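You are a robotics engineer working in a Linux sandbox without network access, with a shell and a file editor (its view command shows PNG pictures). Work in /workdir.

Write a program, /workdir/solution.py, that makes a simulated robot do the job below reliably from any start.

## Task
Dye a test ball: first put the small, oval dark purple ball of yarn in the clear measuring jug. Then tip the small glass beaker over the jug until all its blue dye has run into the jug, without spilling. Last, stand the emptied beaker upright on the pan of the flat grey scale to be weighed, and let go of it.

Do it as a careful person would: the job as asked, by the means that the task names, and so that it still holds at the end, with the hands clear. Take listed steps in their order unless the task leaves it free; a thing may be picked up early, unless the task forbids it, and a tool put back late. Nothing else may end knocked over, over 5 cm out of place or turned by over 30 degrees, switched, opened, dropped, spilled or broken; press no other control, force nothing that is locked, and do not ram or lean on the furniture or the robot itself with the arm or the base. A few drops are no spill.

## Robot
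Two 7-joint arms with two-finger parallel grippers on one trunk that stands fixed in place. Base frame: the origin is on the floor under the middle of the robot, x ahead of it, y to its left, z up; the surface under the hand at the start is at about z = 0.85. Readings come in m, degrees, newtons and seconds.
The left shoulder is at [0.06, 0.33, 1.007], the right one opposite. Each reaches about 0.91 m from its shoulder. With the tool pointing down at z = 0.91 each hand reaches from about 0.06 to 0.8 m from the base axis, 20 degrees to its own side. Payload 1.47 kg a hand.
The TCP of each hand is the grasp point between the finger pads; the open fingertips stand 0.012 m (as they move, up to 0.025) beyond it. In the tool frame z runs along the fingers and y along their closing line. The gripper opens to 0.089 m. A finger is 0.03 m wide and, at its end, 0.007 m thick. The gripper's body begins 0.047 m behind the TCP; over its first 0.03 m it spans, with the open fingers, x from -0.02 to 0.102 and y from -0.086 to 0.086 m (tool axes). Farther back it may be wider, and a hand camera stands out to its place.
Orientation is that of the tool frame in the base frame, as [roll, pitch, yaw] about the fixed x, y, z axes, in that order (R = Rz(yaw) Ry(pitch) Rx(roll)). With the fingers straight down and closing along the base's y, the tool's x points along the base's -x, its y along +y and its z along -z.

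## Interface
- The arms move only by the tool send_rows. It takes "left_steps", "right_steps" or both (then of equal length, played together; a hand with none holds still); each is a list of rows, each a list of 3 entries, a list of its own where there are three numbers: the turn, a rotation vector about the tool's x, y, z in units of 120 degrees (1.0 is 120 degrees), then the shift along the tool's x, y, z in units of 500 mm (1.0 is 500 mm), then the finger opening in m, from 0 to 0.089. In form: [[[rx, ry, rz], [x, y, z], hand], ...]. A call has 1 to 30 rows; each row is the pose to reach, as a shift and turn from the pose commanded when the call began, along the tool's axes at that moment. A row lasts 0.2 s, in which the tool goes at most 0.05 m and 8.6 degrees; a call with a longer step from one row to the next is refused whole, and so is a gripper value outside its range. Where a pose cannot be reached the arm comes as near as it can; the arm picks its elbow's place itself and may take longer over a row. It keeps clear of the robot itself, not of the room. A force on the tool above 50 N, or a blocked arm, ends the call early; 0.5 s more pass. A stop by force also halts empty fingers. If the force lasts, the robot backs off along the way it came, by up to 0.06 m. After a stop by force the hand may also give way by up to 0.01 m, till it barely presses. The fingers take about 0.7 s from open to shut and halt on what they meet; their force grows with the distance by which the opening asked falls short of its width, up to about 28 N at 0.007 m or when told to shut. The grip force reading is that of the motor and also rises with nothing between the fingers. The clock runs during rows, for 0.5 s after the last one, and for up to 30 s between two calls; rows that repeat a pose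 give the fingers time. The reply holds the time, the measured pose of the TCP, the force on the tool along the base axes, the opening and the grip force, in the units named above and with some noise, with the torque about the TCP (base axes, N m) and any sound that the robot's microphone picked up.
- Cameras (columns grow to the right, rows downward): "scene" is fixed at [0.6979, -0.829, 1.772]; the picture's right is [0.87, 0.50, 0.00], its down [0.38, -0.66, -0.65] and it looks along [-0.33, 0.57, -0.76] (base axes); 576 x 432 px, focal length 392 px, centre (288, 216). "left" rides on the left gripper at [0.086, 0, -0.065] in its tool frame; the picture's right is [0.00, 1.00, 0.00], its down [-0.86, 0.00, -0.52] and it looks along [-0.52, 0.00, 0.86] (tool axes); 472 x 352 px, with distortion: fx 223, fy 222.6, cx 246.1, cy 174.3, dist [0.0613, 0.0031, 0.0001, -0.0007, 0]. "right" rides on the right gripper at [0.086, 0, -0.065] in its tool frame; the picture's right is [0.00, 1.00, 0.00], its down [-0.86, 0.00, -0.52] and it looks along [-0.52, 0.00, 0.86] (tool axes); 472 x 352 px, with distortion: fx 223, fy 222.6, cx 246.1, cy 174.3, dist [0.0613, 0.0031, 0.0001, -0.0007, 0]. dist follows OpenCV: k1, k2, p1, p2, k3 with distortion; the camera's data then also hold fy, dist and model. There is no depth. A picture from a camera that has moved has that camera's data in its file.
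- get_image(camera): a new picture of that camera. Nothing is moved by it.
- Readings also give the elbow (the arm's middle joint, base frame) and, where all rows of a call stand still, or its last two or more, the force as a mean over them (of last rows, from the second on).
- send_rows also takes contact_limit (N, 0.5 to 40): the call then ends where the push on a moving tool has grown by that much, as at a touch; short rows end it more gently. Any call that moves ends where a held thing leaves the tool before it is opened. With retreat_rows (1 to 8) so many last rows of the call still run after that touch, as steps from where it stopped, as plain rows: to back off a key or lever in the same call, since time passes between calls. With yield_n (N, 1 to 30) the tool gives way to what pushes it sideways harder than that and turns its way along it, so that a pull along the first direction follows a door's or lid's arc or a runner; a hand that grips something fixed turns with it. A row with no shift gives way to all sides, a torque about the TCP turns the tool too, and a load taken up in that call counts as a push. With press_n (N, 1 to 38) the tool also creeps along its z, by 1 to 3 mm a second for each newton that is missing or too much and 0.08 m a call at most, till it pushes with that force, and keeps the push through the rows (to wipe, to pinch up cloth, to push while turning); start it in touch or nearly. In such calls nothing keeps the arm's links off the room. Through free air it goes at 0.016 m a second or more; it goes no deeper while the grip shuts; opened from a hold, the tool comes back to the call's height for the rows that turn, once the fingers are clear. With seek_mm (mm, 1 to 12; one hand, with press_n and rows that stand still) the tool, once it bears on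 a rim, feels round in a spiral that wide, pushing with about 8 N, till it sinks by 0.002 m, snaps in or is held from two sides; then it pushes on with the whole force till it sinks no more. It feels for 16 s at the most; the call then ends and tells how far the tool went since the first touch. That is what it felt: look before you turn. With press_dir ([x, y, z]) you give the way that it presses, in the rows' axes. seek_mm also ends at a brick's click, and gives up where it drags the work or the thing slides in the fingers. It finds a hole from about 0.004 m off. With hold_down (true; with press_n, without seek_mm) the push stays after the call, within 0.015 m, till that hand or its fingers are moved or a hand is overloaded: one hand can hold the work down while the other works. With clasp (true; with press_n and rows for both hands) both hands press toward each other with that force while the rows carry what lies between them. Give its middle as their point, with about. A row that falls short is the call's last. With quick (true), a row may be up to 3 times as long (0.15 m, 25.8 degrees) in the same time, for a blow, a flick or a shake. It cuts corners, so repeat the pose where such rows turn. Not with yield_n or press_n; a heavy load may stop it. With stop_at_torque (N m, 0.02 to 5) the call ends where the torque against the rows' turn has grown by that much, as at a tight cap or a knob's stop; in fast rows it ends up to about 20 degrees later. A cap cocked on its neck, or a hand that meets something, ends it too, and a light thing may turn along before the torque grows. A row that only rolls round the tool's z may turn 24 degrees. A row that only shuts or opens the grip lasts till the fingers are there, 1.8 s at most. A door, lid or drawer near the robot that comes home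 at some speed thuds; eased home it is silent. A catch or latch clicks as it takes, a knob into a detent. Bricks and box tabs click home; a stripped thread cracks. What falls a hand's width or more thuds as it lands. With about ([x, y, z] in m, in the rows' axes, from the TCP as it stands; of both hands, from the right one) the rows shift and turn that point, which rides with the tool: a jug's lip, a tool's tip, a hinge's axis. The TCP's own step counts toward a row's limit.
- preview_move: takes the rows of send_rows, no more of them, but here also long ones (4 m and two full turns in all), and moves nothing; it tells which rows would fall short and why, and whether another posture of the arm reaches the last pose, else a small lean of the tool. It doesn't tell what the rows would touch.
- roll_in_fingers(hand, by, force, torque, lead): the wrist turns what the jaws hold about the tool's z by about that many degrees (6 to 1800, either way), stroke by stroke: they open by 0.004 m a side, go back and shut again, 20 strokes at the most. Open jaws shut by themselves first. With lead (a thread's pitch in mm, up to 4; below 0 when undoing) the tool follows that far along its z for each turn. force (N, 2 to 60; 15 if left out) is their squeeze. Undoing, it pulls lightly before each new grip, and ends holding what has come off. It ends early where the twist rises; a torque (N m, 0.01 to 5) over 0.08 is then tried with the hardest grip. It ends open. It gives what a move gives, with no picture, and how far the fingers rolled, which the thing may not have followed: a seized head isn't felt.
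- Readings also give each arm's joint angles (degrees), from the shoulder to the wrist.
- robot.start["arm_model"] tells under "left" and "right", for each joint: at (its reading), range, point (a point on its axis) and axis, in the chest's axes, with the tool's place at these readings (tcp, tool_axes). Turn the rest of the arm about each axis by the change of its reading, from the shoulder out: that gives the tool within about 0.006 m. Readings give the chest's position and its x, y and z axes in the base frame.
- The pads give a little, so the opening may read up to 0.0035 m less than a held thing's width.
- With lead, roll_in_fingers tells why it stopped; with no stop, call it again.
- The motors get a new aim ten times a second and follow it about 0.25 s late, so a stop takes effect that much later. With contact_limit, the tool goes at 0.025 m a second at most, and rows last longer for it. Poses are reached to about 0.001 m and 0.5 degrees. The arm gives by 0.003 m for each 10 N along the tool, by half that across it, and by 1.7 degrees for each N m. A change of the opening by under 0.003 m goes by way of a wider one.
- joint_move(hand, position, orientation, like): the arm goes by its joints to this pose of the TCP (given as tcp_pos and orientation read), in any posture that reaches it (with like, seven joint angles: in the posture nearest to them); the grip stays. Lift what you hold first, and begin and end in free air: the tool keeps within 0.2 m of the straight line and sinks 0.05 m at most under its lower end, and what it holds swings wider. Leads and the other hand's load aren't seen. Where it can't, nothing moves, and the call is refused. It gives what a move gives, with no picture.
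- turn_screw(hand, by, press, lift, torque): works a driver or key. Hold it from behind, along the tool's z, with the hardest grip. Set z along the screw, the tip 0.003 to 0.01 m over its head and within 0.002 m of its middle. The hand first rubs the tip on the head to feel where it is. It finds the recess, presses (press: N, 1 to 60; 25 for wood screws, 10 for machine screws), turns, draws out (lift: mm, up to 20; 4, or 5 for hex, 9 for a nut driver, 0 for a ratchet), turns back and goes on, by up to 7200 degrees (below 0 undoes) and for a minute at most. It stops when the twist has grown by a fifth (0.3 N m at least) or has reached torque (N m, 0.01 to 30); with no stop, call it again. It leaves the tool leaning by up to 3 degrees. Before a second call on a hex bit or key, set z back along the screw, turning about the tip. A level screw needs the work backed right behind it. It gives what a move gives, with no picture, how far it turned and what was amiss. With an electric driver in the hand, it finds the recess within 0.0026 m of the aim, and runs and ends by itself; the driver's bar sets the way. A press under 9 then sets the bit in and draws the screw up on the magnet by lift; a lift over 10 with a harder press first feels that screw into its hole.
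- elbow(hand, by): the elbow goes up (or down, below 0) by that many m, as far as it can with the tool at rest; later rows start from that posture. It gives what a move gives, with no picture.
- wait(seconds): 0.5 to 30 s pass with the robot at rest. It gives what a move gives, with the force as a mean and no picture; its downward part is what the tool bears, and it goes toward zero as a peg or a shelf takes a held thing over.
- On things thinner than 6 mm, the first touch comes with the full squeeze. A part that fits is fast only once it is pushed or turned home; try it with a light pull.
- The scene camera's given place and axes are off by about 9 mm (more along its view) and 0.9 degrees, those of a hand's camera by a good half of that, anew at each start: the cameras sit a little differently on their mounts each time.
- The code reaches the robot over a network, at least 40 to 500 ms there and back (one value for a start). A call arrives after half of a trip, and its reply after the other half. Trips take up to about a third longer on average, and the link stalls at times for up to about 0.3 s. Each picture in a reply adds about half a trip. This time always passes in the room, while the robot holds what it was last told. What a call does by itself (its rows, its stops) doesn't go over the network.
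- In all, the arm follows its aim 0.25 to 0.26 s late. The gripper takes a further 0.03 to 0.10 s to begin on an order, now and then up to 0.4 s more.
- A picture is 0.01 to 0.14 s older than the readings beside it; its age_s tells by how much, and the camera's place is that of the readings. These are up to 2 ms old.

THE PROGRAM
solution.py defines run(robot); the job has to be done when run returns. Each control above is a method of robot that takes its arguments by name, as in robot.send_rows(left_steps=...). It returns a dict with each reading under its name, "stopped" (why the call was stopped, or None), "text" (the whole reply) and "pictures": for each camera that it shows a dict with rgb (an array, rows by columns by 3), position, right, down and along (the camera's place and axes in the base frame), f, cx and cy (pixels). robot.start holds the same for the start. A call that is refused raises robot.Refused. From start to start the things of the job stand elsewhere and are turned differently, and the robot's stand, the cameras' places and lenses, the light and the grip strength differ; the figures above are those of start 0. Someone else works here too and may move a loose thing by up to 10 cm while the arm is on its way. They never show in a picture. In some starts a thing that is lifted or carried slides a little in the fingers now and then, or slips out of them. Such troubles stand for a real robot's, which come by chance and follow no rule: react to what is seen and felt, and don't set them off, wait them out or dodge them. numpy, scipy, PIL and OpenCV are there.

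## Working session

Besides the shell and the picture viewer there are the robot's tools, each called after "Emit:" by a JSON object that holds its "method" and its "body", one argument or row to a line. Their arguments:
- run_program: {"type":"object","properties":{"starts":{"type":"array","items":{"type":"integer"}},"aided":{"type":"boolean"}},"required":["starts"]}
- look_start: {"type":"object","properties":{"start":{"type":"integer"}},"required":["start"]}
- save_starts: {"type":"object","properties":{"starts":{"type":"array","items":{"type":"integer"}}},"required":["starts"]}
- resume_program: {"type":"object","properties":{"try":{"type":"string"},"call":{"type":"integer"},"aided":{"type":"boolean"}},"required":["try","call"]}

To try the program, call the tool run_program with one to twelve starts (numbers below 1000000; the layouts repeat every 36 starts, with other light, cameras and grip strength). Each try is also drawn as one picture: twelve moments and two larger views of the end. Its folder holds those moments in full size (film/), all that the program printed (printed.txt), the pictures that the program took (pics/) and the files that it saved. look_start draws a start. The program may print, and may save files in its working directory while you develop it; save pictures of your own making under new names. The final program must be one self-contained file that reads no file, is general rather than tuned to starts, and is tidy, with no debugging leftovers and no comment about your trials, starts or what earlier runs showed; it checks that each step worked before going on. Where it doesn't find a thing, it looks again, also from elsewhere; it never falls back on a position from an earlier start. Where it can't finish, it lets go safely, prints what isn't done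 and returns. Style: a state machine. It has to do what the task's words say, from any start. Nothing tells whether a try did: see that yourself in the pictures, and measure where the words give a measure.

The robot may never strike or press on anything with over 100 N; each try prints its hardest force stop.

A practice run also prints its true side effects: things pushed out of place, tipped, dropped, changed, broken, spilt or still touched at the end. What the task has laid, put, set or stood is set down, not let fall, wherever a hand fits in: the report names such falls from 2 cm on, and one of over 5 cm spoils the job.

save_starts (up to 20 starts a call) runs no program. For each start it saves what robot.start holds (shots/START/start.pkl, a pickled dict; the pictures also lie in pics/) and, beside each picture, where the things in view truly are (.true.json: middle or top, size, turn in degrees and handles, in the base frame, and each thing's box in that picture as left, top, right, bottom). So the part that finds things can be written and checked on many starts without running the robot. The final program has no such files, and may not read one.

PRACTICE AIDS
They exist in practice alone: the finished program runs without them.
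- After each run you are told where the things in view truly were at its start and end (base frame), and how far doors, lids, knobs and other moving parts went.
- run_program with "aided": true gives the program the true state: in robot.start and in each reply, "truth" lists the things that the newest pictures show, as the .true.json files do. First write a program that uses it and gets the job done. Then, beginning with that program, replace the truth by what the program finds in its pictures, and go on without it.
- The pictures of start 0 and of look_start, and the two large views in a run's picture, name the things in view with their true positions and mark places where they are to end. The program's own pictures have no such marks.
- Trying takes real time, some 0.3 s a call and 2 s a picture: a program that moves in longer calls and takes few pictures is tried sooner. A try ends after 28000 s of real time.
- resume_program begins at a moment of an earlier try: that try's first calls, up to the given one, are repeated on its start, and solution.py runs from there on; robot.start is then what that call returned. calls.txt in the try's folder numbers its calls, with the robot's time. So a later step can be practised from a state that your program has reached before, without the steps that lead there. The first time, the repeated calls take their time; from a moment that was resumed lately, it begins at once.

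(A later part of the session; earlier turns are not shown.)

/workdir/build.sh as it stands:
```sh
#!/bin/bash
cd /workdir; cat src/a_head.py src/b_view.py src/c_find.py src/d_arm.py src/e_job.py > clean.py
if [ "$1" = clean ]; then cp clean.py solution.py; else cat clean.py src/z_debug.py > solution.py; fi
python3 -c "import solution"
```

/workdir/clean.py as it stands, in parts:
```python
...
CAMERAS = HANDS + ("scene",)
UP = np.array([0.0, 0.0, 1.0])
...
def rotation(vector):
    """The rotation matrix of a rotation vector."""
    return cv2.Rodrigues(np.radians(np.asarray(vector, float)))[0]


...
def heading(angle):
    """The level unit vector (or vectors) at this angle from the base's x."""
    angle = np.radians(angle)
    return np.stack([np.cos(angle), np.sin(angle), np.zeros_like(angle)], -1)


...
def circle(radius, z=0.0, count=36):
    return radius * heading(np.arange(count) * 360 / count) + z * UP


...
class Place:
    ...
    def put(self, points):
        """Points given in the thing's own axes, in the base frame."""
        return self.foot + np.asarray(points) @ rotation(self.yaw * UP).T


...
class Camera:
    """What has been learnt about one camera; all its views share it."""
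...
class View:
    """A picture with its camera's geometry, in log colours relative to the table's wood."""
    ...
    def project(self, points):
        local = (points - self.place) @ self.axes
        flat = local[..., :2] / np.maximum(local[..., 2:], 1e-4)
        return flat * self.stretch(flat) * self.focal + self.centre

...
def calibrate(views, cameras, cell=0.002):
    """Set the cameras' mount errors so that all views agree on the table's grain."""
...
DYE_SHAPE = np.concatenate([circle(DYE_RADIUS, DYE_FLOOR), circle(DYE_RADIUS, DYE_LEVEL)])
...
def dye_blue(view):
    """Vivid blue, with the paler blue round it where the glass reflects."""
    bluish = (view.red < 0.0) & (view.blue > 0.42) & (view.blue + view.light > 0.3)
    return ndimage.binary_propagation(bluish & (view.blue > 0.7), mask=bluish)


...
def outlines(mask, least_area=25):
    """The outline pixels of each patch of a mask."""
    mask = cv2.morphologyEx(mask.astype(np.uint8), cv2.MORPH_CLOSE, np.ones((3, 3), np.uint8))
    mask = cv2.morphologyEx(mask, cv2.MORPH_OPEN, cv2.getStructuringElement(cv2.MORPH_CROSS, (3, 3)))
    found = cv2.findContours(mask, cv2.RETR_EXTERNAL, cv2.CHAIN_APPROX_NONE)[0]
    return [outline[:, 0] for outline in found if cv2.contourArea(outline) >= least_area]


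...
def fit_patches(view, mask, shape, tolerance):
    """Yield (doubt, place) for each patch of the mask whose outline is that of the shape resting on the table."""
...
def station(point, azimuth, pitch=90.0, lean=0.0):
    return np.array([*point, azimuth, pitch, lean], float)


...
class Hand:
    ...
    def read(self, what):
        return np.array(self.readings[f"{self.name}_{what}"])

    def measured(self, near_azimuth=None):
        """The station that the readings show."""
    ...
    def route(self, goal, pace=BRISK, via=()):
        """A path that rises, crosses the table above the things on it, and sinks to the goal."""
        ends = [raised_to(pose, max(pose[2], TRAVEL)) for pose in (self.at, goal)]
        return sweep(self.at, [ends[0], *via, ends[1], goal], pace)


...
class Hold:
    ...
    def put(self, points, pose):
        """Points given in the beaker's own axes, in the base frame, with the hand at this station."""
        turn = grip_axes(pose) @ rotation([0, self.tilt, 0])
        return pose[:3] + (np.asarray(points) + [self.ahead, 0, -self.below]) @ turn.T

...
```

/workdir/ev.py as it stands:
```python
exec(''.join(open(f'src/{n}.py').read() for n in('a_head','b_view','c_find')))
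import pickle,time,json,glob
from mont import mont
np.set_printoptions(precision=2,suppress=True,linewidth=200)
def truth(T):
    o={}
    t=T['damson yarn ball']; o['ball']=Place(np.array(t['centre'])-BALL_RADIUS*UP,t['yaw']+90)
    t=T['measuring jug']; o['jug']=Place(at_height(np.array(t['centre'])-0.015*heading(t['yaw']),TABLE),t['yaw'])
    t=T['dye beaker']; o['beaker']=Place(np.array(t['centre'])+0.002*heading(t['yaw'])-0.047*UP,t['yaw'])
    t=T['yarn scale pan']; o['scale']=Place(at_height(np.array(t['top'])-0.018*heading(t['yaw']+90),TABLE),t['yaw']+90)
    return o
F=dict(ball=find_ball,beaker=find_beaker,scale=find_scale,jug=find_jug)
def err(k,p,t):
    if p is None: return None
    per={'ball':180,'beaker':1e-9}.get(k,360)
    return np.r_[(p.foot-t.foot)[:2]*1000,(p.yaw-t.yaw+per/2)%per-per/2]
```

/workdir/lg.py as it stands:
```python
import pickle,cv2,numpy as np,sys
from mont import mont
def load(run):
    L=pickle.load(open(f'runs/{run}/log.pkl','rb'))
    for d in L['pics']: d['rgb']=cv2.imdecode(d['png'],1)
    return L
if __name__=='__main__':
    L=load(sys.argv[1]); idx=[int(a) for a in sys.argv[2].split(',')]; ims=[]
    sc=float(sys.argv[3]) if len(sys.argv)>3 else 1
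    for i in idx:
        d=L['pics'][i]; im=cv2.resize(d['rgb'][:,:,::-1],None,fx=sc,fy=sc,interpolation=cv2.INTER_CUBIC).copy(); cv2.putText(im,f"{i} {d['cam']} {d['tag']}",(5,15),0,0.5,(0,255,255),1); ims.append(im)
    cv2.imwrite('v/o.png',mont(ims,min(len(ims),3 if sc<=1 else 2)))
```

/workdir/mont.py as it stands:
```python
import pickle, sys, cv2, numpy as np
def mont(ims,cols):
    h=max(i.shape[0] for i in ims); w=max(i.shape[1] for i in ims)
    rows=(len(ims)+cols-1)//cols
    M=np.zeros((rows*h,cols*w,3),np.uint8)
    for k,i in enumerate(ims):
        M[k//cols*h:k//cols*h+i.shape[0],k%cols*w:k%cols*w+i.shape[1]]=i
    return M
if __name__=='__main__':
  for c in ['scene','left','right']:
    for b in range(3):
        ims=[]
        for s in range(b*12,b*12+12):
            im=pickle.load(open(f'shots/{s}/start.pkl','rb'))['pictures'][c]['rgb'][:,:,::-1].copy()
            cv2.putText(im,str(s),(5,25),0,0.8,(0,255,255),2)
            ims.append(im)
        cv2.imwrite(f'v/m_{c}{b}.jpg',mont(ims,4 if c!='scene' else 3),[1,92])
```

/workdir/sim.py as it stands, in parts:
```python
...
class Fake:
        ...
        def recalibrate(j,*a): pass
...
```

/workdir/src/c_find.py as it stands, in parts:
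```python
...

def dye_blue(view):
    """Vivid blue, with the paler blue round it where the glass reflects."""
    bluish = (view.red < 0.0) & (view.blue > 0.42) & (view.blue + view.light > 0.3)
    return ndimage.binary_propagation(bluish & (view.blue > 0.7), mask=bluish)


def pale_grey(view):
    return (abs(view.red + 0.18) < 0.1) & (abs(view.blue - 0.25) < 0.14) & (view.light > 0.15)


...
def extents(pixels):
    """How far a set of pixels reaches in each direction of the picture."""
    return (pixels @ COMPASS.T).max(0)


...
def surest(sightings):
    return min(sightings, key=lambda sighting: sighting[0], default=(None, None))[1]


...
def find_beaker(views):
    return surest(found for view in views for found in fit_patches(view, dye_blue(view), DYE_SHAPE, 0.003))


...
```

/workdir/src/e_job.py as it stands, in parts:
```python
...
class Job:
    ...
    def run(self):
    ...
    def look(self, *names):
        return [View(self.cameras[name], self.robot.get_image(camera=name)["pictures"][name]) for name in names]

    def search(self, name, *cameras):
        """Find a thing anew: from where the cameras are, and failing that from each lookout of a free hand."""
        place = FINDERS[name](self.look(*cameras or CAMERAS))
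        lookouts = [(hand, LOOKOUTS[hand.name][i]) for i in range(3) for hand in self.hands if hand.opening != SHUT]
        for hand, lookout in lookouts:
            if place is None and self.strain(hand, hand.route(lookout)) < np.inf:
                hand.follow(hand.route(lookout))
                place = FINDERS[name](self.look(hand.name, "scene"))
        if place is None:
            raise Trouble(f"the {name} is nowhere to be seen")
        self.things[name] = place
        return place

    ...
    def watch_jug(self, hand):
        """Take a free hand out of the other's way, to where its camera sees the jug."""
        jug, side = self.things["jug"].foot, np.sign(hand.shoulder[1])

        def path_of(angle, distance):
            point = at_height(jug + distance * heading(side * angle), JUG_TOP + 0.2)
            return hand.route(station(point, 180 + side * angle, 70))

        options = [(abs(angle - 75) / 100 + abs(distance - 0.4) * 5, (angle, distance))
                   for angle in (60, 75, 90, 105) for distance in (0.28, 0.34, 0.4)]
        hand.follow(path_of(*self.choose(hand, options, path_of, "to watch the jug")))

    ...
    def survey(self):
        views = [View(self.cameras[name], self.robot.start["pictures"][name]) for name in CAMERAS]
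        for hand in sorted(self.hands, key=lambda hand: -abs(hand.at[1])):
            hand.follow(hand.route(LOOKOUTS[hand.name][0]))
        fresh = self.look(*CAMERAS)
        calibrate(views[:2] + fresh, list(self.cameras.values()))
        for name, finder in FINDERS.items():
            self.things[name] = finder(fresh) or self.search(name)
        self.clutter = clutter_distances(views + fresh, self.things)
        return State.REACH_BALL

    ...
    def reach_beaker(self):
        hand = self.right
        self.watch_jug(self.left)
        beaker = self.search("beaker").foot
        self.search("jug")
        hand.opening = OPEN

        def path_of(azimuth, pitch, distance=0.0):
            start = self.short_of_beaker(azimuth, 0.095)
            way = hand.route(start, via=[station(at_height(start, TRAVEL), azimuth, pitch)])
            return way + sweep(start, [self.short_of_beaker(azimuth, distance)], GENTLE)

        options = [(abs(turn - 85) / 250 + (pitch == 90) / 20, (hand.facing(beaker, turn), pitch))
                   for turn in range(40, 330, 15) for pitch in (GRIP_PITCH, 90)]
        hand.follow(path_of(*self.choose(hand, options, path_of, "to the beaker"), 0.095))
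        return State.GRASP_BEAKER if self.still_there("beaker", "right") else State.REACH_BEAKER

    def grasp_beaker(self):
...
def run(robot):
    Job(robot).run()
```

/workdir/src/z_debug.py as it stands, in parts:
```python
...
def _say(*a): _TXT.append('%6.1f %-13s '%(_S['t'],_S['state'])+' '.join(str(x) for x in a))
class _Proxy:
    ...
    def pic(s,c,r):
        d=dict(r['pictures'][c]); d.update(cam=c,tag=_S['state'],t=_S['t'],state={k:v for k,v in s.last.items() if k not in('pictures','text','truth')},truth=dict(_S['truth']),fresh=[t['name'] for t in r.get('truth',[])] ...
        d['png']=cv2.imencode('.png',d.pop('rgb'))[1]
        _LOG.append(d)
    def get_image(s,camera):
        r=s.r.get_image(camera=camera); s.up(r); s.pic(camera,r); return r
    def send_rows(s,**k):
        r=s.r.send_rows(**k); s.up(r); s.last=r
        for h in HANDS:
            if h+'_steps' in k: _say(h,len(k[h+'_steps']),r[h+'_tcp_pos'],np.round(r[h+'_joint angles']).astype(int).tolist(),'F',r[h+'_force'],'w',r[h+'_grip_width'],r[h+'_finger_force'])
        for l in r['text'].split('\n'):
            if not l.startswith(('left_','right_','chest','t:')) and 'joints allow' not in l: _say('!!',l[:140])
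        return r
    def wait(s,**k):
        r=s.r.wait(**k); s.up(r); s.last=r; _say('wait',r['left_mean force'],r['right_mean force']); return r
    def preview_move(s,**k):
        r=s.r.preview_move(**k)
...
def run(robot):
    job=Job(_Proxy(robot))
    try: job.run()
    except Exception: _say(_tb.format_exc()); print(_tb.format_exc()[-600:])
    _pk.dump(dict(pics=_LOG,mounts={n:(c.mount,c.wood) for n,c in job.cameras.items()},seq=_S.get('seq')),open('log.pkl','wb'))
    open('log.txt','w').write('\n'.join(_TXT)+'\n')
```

View /workdir/runs/010_start4/film.png

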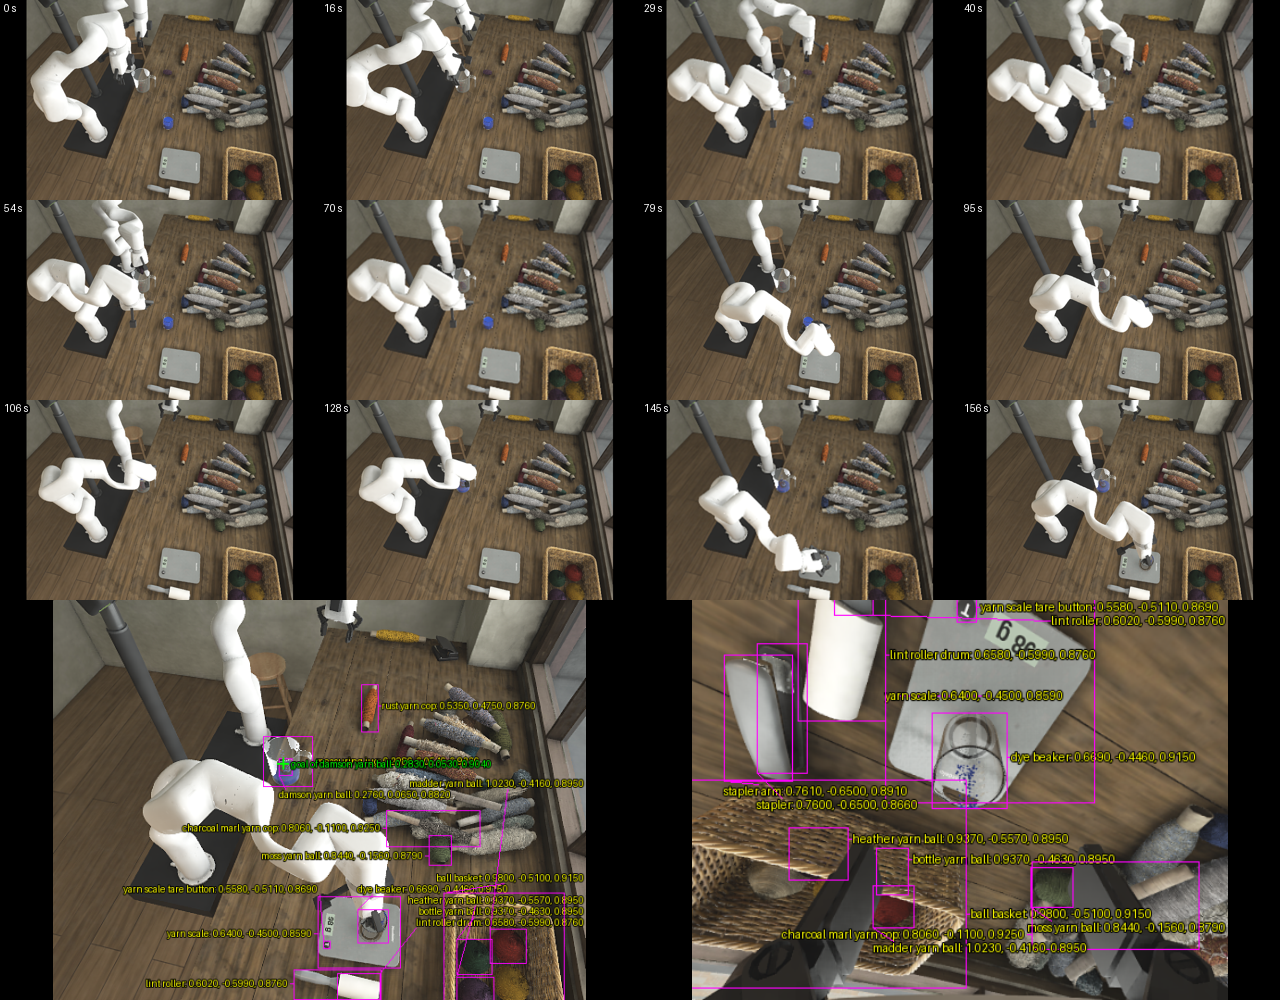

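```bash
cd /workdir; cat >> ev.py <<'E'
from lg import load
import sys
def views(run):
    L=load(run); C={c:Camera() for c in CAMERAS}
    for c in C: C[c].mount,C[c].wood=L['mounts'][c]
    P=L['pics']
    class LV:
        def __getitem__(s,i): return View(C[P[i]['cam']],P[i])
    return P,LV()
def draw(im,v,pts,col,sc=1):
    for p in v.project(np.asarray(pts)).reshape(-1,2):
        if np.abs(p).max()<3000: cv2.circle(im,tuple(np.round(((p+.5)*sc-.5)*4).astype(int)),3,col,-1,cv2.LINE_AA,2)
E
cat > t7.py <<'E'
exec(open('ev.py').read())
ims=[]
for r,i in (('010_start0',33),('010_start5',33),('010_start4',37),('010_start1',36)):
    P,V=views(r); v=V[i]; im=P[i]['rgb'][:,:,::-1].copy()
    for o in outlines(dye_blue(v)): im[o[:,1],o[:,0]]=(0,255,0)
    im=cv2.resize(im,None,fx=2,fy=2)
    T=truth(P[2]['truth']); draw(im,v,T['beaker'].put(DYE_SHAPE),(0,0,255),2)
    ims.append(im[:560,150:850]); print(list(fit_patches(v,dye_blue(v),DYE_SHAPE,1)))
cv2.imwrite('v/o.png',mont(ims,2))
E
python3 t7.py
```

```text
[]
[]
[(np.float64(0.0015793140015396088), Place(foot=array([ 0.53, -0.21,  0.85]), yaw=np.float64(125.7273038200762)))]
[(np.float64(0.0017082277143889988), Place(foot=array([ 0.35, -0.04,  0.85]), yaw=np.float64(133.58614781777598)))]
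```

View /workdir/v/o.png

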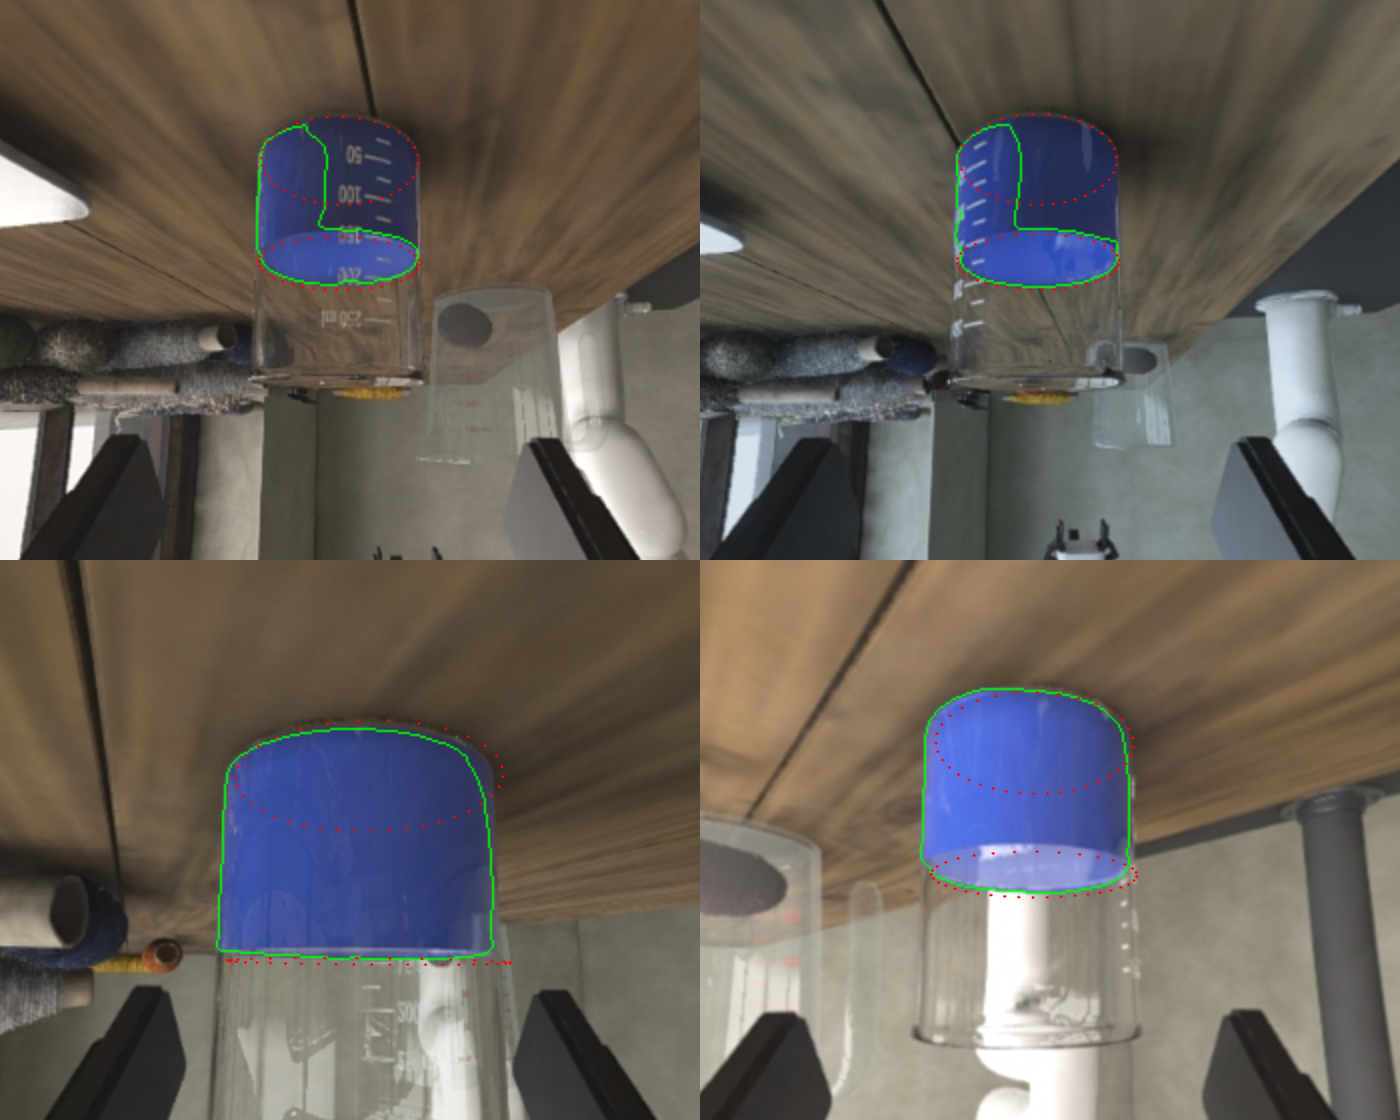

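```bash
cd /workdir; python3 - <<'E'
s=open('src/c_find.py').read()
a=s.index("def dye_blue"); b=s.index("def pale_grey")
s=s[:a]+'''def dye_blue(view, darkest=-2.0):
    """Vivid blue, with the paler and the shaded blue round it."""
    bluish = (view.red < 0.0) & (view.blue > 0.42) & (view.blue + view.light > darkest)
    return ndimage.binary_propagation(bluish & (view.blue > 0.7), mask=bluish)


'''+s[b:]
s=s.replace('''    return surest(found for view in views for found in fit_patches(view, dye_blue(view), DYE_SHAPE, 0.003))''',
'''    """The full beaker by its dye, with the shaded side or, where dark blue yarn adjoins that, without it."""
    return surest(found for view in views for darkest in (-2.0, 0.3)
                  for found in fit_patches(view, dye_blue(view, darkest), DYE_SHAPE, 0.003))''')
open('src/c_find.py','w').write(s)
E
cat > t8.py <<'E'
exec(open('ev.py').read())
for r in ['010_start%d'%i for i in range(6)]+['009_start8']:
    L=load(r); P=L['pics']; T=truth(P[2]['truth'])
    near=[i for i in (33,36,37) if P[i]['cam']=='right' and P[i]['position'][2]<1.0]
    for extra in ([],near[:1],near[:2]):
        C={c:Camera() for c in CAMERAS}
        V=[View(C[d['cam']],d) for d in P[:38]]
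        t=time.time(); res=calibrate([V[i] for i in extra+[0,1,3,4,5]],list(C.values())); t=time.time()-t
        O=[max(outlines(dye_blue(V[i])),key=cv2.contourArea) for i in near]
        def mis(p):
            sh=np.concatenate([circle(p[2],p[3]),circle(p[2],p[4])])+T['beaker'].foot+[p[0],p[1],0]
            return np.concatenate([extents(V[i].project(sh))-extents(o)-.4 for i,o in zip(near,O)])
        f=least_squares(mis,[0,0,.033,.002,.046],x_scale=.01,loss='soft_l1')
        print(r,len(extra),len(res.fun)//2,'%.1fs'%t,C['right'].mount*[1e3,1e3,1e3,1,1,1],f.x*1000,'%.2f'%f.fun.std(),err('beaker',find_beaker([V[near[-1]]]),T['beaker']))
E
python3 t8.py
```

```text
010_start0 0 402 1.3s [ 0.81 -0.57 -1.87 -0.39 -0.08 -0.41] [ 3.65 14.43 35.85 -6.81 38.42] 0.53 [ 0.49 -0.82 -0.  ]
010_start0 1 571 1.7s [ 1.07  1.16 -1.89 -0.22 -0.11 -0.39] [ 10.97  48.85  42.37 -26.24  27.08] 0.53 [0.56 0.65 0.  ]
010_start0 1 571 1.9s [ 1.07  1.16 -1.89 -0.22 -0.11 -0.39] [ 10.97  48.85  42.37 -26.24  27.08] 0.53 [0.56 0.65 0.  ]
010_start1 0 387 1.4s [ 3.6  -0.08  6.82 -0.1   0.59 -0.12] [ 0.95  3.51 33.87 -0.55 43.4 ] 1.15 [3.23 0.84 0.  ]
010_start1 1 424 1.8s [ 4.18 -0.49  6.67 -0.15  0.54 -0.12] [ 0.6   3.23 33.91 -0.92 43.1 ] 1.13 [3.19 0.09 0.  ]
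010_start1 2 454 2.5s [ 4.32 -0.31  6.59 -0.13  0.52 -0.11] [ 0.59  3.07 33.9  -0.76 43.25] 1.13 [3.04 0.12 0.  ]
010_start2 0 400 1.4s [-1.92  1.34 -1.63  0.04  0.45 -0.  ] [ 1.45 -1.81 33.78  1.5  45.16] 0.96 [ 2.77 -2.2  -0.  ]
010_start2 1 443 1.7s [-1.42  1.72 -1.29  0.09  0.4   0.01] [ 1.04 -1.99 33.74  1.81 45.39] 0.95 [ 2.03 -2.11  0.  ]
010_start2 2 473 2.0s [-1.27  1.07 -1.23  0.02  0.39  0.01] [ 0.76 -1.9  33.8   1.16 44.88] 0.94 [ 2.37 -2.57 -0.  ]
010_start3 0 377 1.1s [ 3.6   1.16  3.11  0.41  0.25 -0.09] [-2.36  4.72 33.91 -0.15 43.54] 0.98 [-0.22  2.83  0.  ]
010_start3 1 469 1.6s [ 3.6   0.49  2.4   0.33  0.24 -0.09] [-2.03  4.39 33.97 -0.67 43.15] 0.97 [0.56 1.98 0.  ]
010_start3 2 542 2.0s [ 3.77  0.72  1.99  0.35  0.22 -0.1 ] [-1.86  4.   33.96 -0.4  43.41] 0.97 [0.52 1.79 0.  ]
010_start4 0 392 1.2s [-3.56  0.72 -5.16 -0.81  0.16 -0.57] [ 0.65  5.16 33.93  0.55 43.26] 0.72 [1.96 4.34 0.  ]
010_start4 1 578 1.7s [-2.15  0.88 -5.56 -0.8   0.05 -0.56] [-0.21  4.32 33.91  0.73 43.44] 0.71 [ 0.94  3.69 -0.  ]
010_start4 2 787 2.3s [-1.88  0.84 -5.66 -0.8   0.02 -0.56] [-0.37  4.16 33.92  0.71 43.42] 0.71 [ 0.79  3.49 -0.  ]
010_start5 0 393 1.2s [ 0.73  2.18  1.24  0.42 -0.03  0.06] [ 155.14  931.37  211.2  -563.17 -297.58] 0.77 [ 0.51 -0.56 -0.  ]
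010_start5 1 581 1.6s [ 1.94  1.73  1.07  0.38 -0.13  0.06] [ 194.51 1161.1   255.01 -702.03 -381.14] 0.77 [-0.42 -1.03  0.  ]
010_start5 1 581 1.6s [ 1.94  1.73  1.07  0.38 -0.13  0.06] [ 194.51 1161.1   255.01 -702.03 -381.14] 0.77 [-0.42 -1.03  0.  ]
009_start8 0 387 1.1s [-2.79  0.2   5.83 -0.1   0.17  0.23] [ 3.63 -2.28 33.71  2.45 44.77] 0.95 [ 4.11 -1.84  0.  ]
009_start8 1 579 1.7s [-0.34  0.51  7.27 -0.03 -0.03  0.4 ] [ 1.42 -1.44 33.61  2.56 44.77] 0.93 [ 1.76 -0.72 -0.  ]
009_start8 2 775 2.4s [-0.76  0.15  8.16 -0.06 -0.    0.45] [ 1.63 -0.48 33.64  2.09 44.33] 0.94 [ 2.11 -0.29 -0.  ]
```

```bash
cd /workdir; sed -i 's/^DYE_RADIUS, DYE_FLOOR, DYE_LEVEL = .*/DYE_RADIUS, DYE_FLOOR, DYE_LEVEL = 0.0338, 0.001, 0.044/' src/a_head.py; python3 lg.py 010_start4 49,47,48,50,51,52,55,56,58
```

```text
(no output)
```

View /workdir/v/o.png

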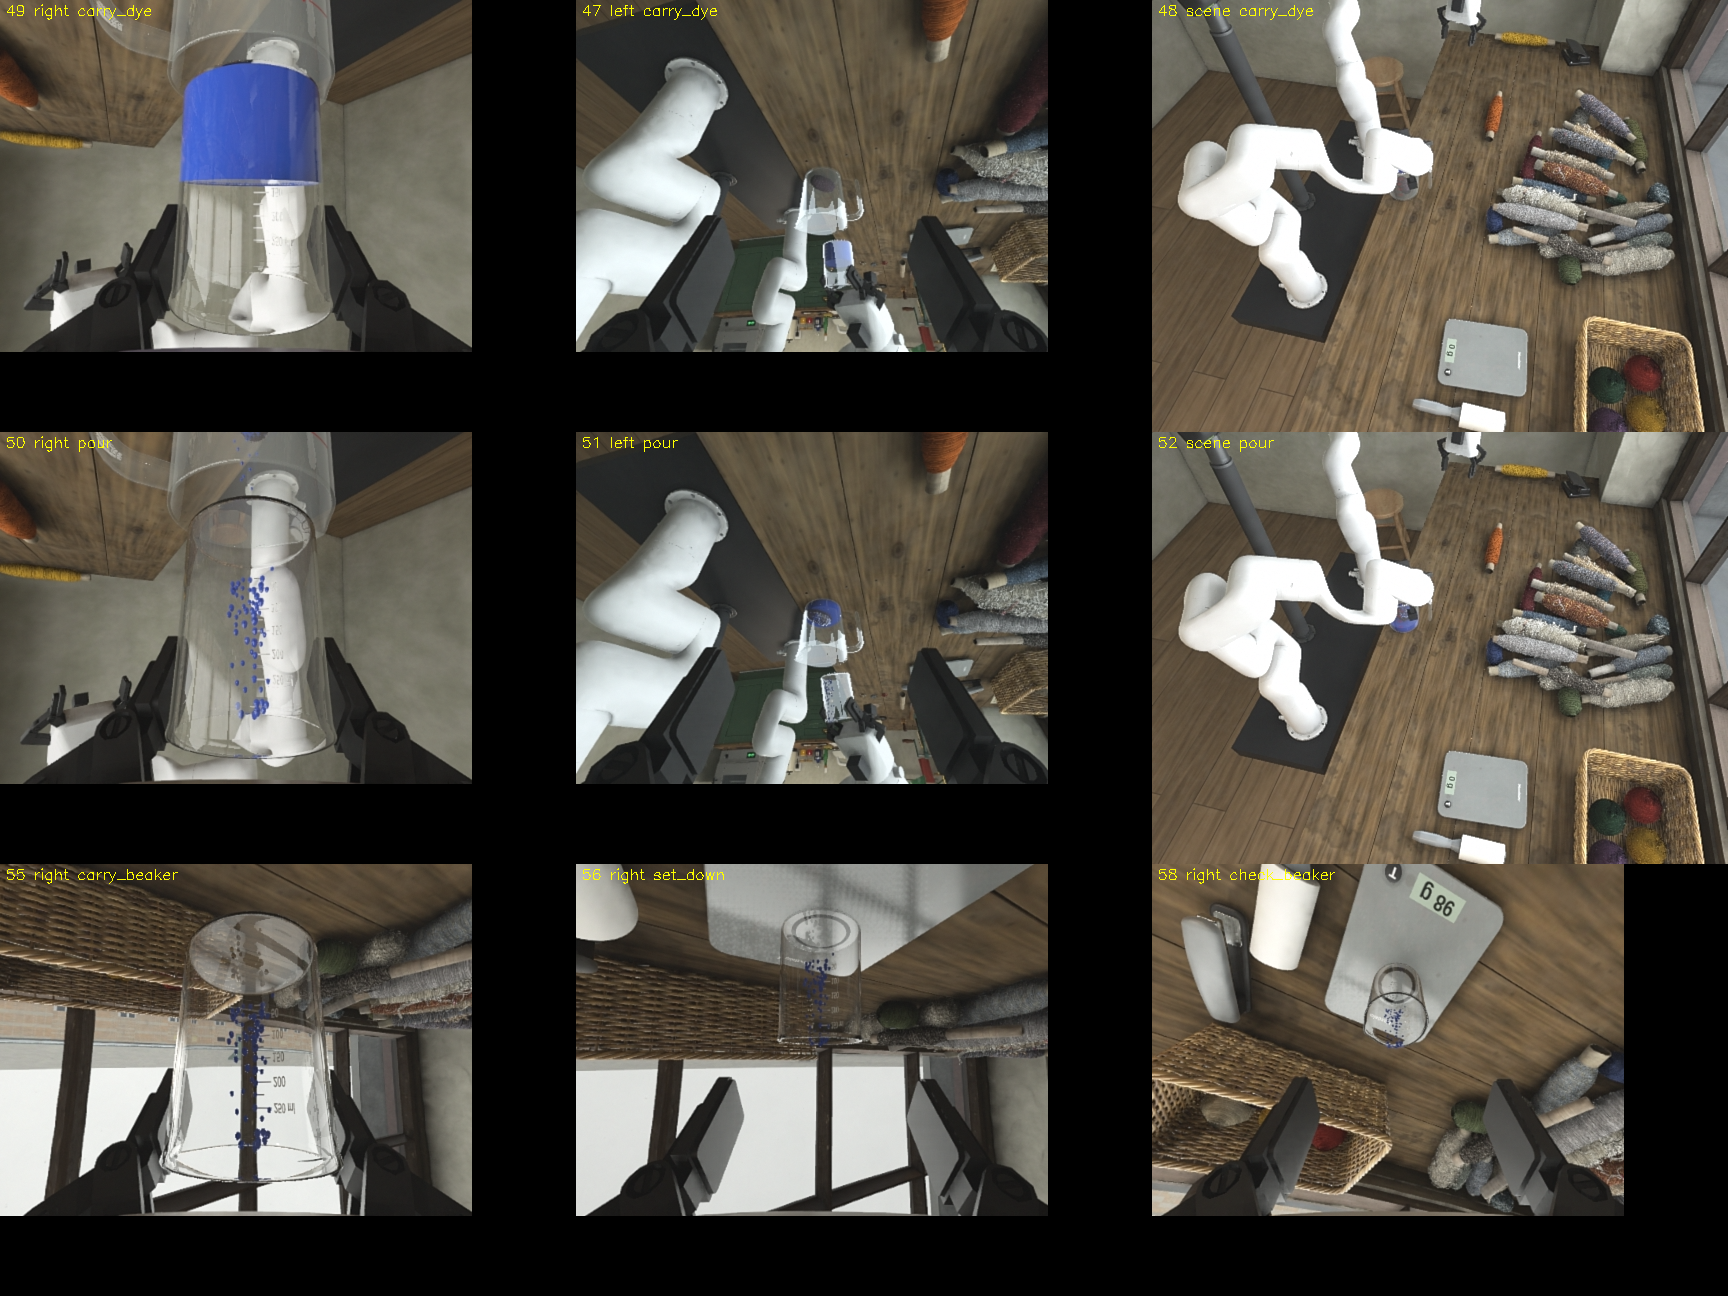

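```bash
cd /workdir; python3 - <<'E'
s=open('src/e_job.py').read()
s=s.replace("JUG_TOP + 0.2)\n            return hand.route(station(point, 180 + side * angle, 70))","JUG_TOP + 0.26)\n            return hand.route(station(point, 180 + side * angle, 72))")
s=s.replace("abs(distance - 0.4) * 5","abs(distance - 0.34) * 5")
s=s.replace('''        calibrate(views[:2] + fresh, list(self.cameras.values()))
''','''        self.surveyed = views[:2] + fresh
        self.recalibrate()
''')
s=s.replace('''    def search(self''','''    def recalibrate(self, *cameras):
        calibrate(self.look(*cameras) + self.surveyed, list(self.cameras.values()))

    def search(self''')
s=s.replace('''"to the beaker"), 0.095))
''','''"to the beaker"), 0.095))
        self.recalibrate("right")
''')
open('src/e_job.py','w').write(s)
s=open('src/z_debug.py').read()
s=s.replace('''s.pic(camera,r); return r''','''s.pic(camera,r)
        for t in r.get('truth',[]):
            if t['name'] in ('dye beaker','measuring jug','damson yarn ball','yarn scale'):
                c=np.array(t['centre']); held=t['name']=='dye beaker' and 0.06<s.last['right_grip_width']<0.08
                if held and camera=='right':
                    at=_S['job'].right.measured(); _say('TRUE hold',np.round((c+0.002*heading(t['yaw'])-0.0475*UP-at[:3])@rotation(at[3]*UP),4).tolist(),t['tilt'])
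                o=_S.setdefault('was',{}).get(t['name'])
                if not held and (o is None or np.linalg.norm(o-c)>0.004):
                    _S['was'][t['name']]=c
                    if o is not None: _say('TRUE moved',t['name'],t['centre'],t['yaw'],t['tilt'])
        return r''').replace("    try: job.run()","    _S['job']=job\n    try: job.run()")
open('src/z_debug.py','w').write(s)
E
./build.sh; time OMP_NUM_THREADS=1 python3 sim.py | sed 's/the jug \[180, 90\] s1.7 0..s;\?//g' | grep -v "|  *$"
```

```text
ok     7 t=101  | the ball [180, 90] s0.6 0.1s;  
real	0m19.937s
user	0m38.372s
sys	0m0.423s
```

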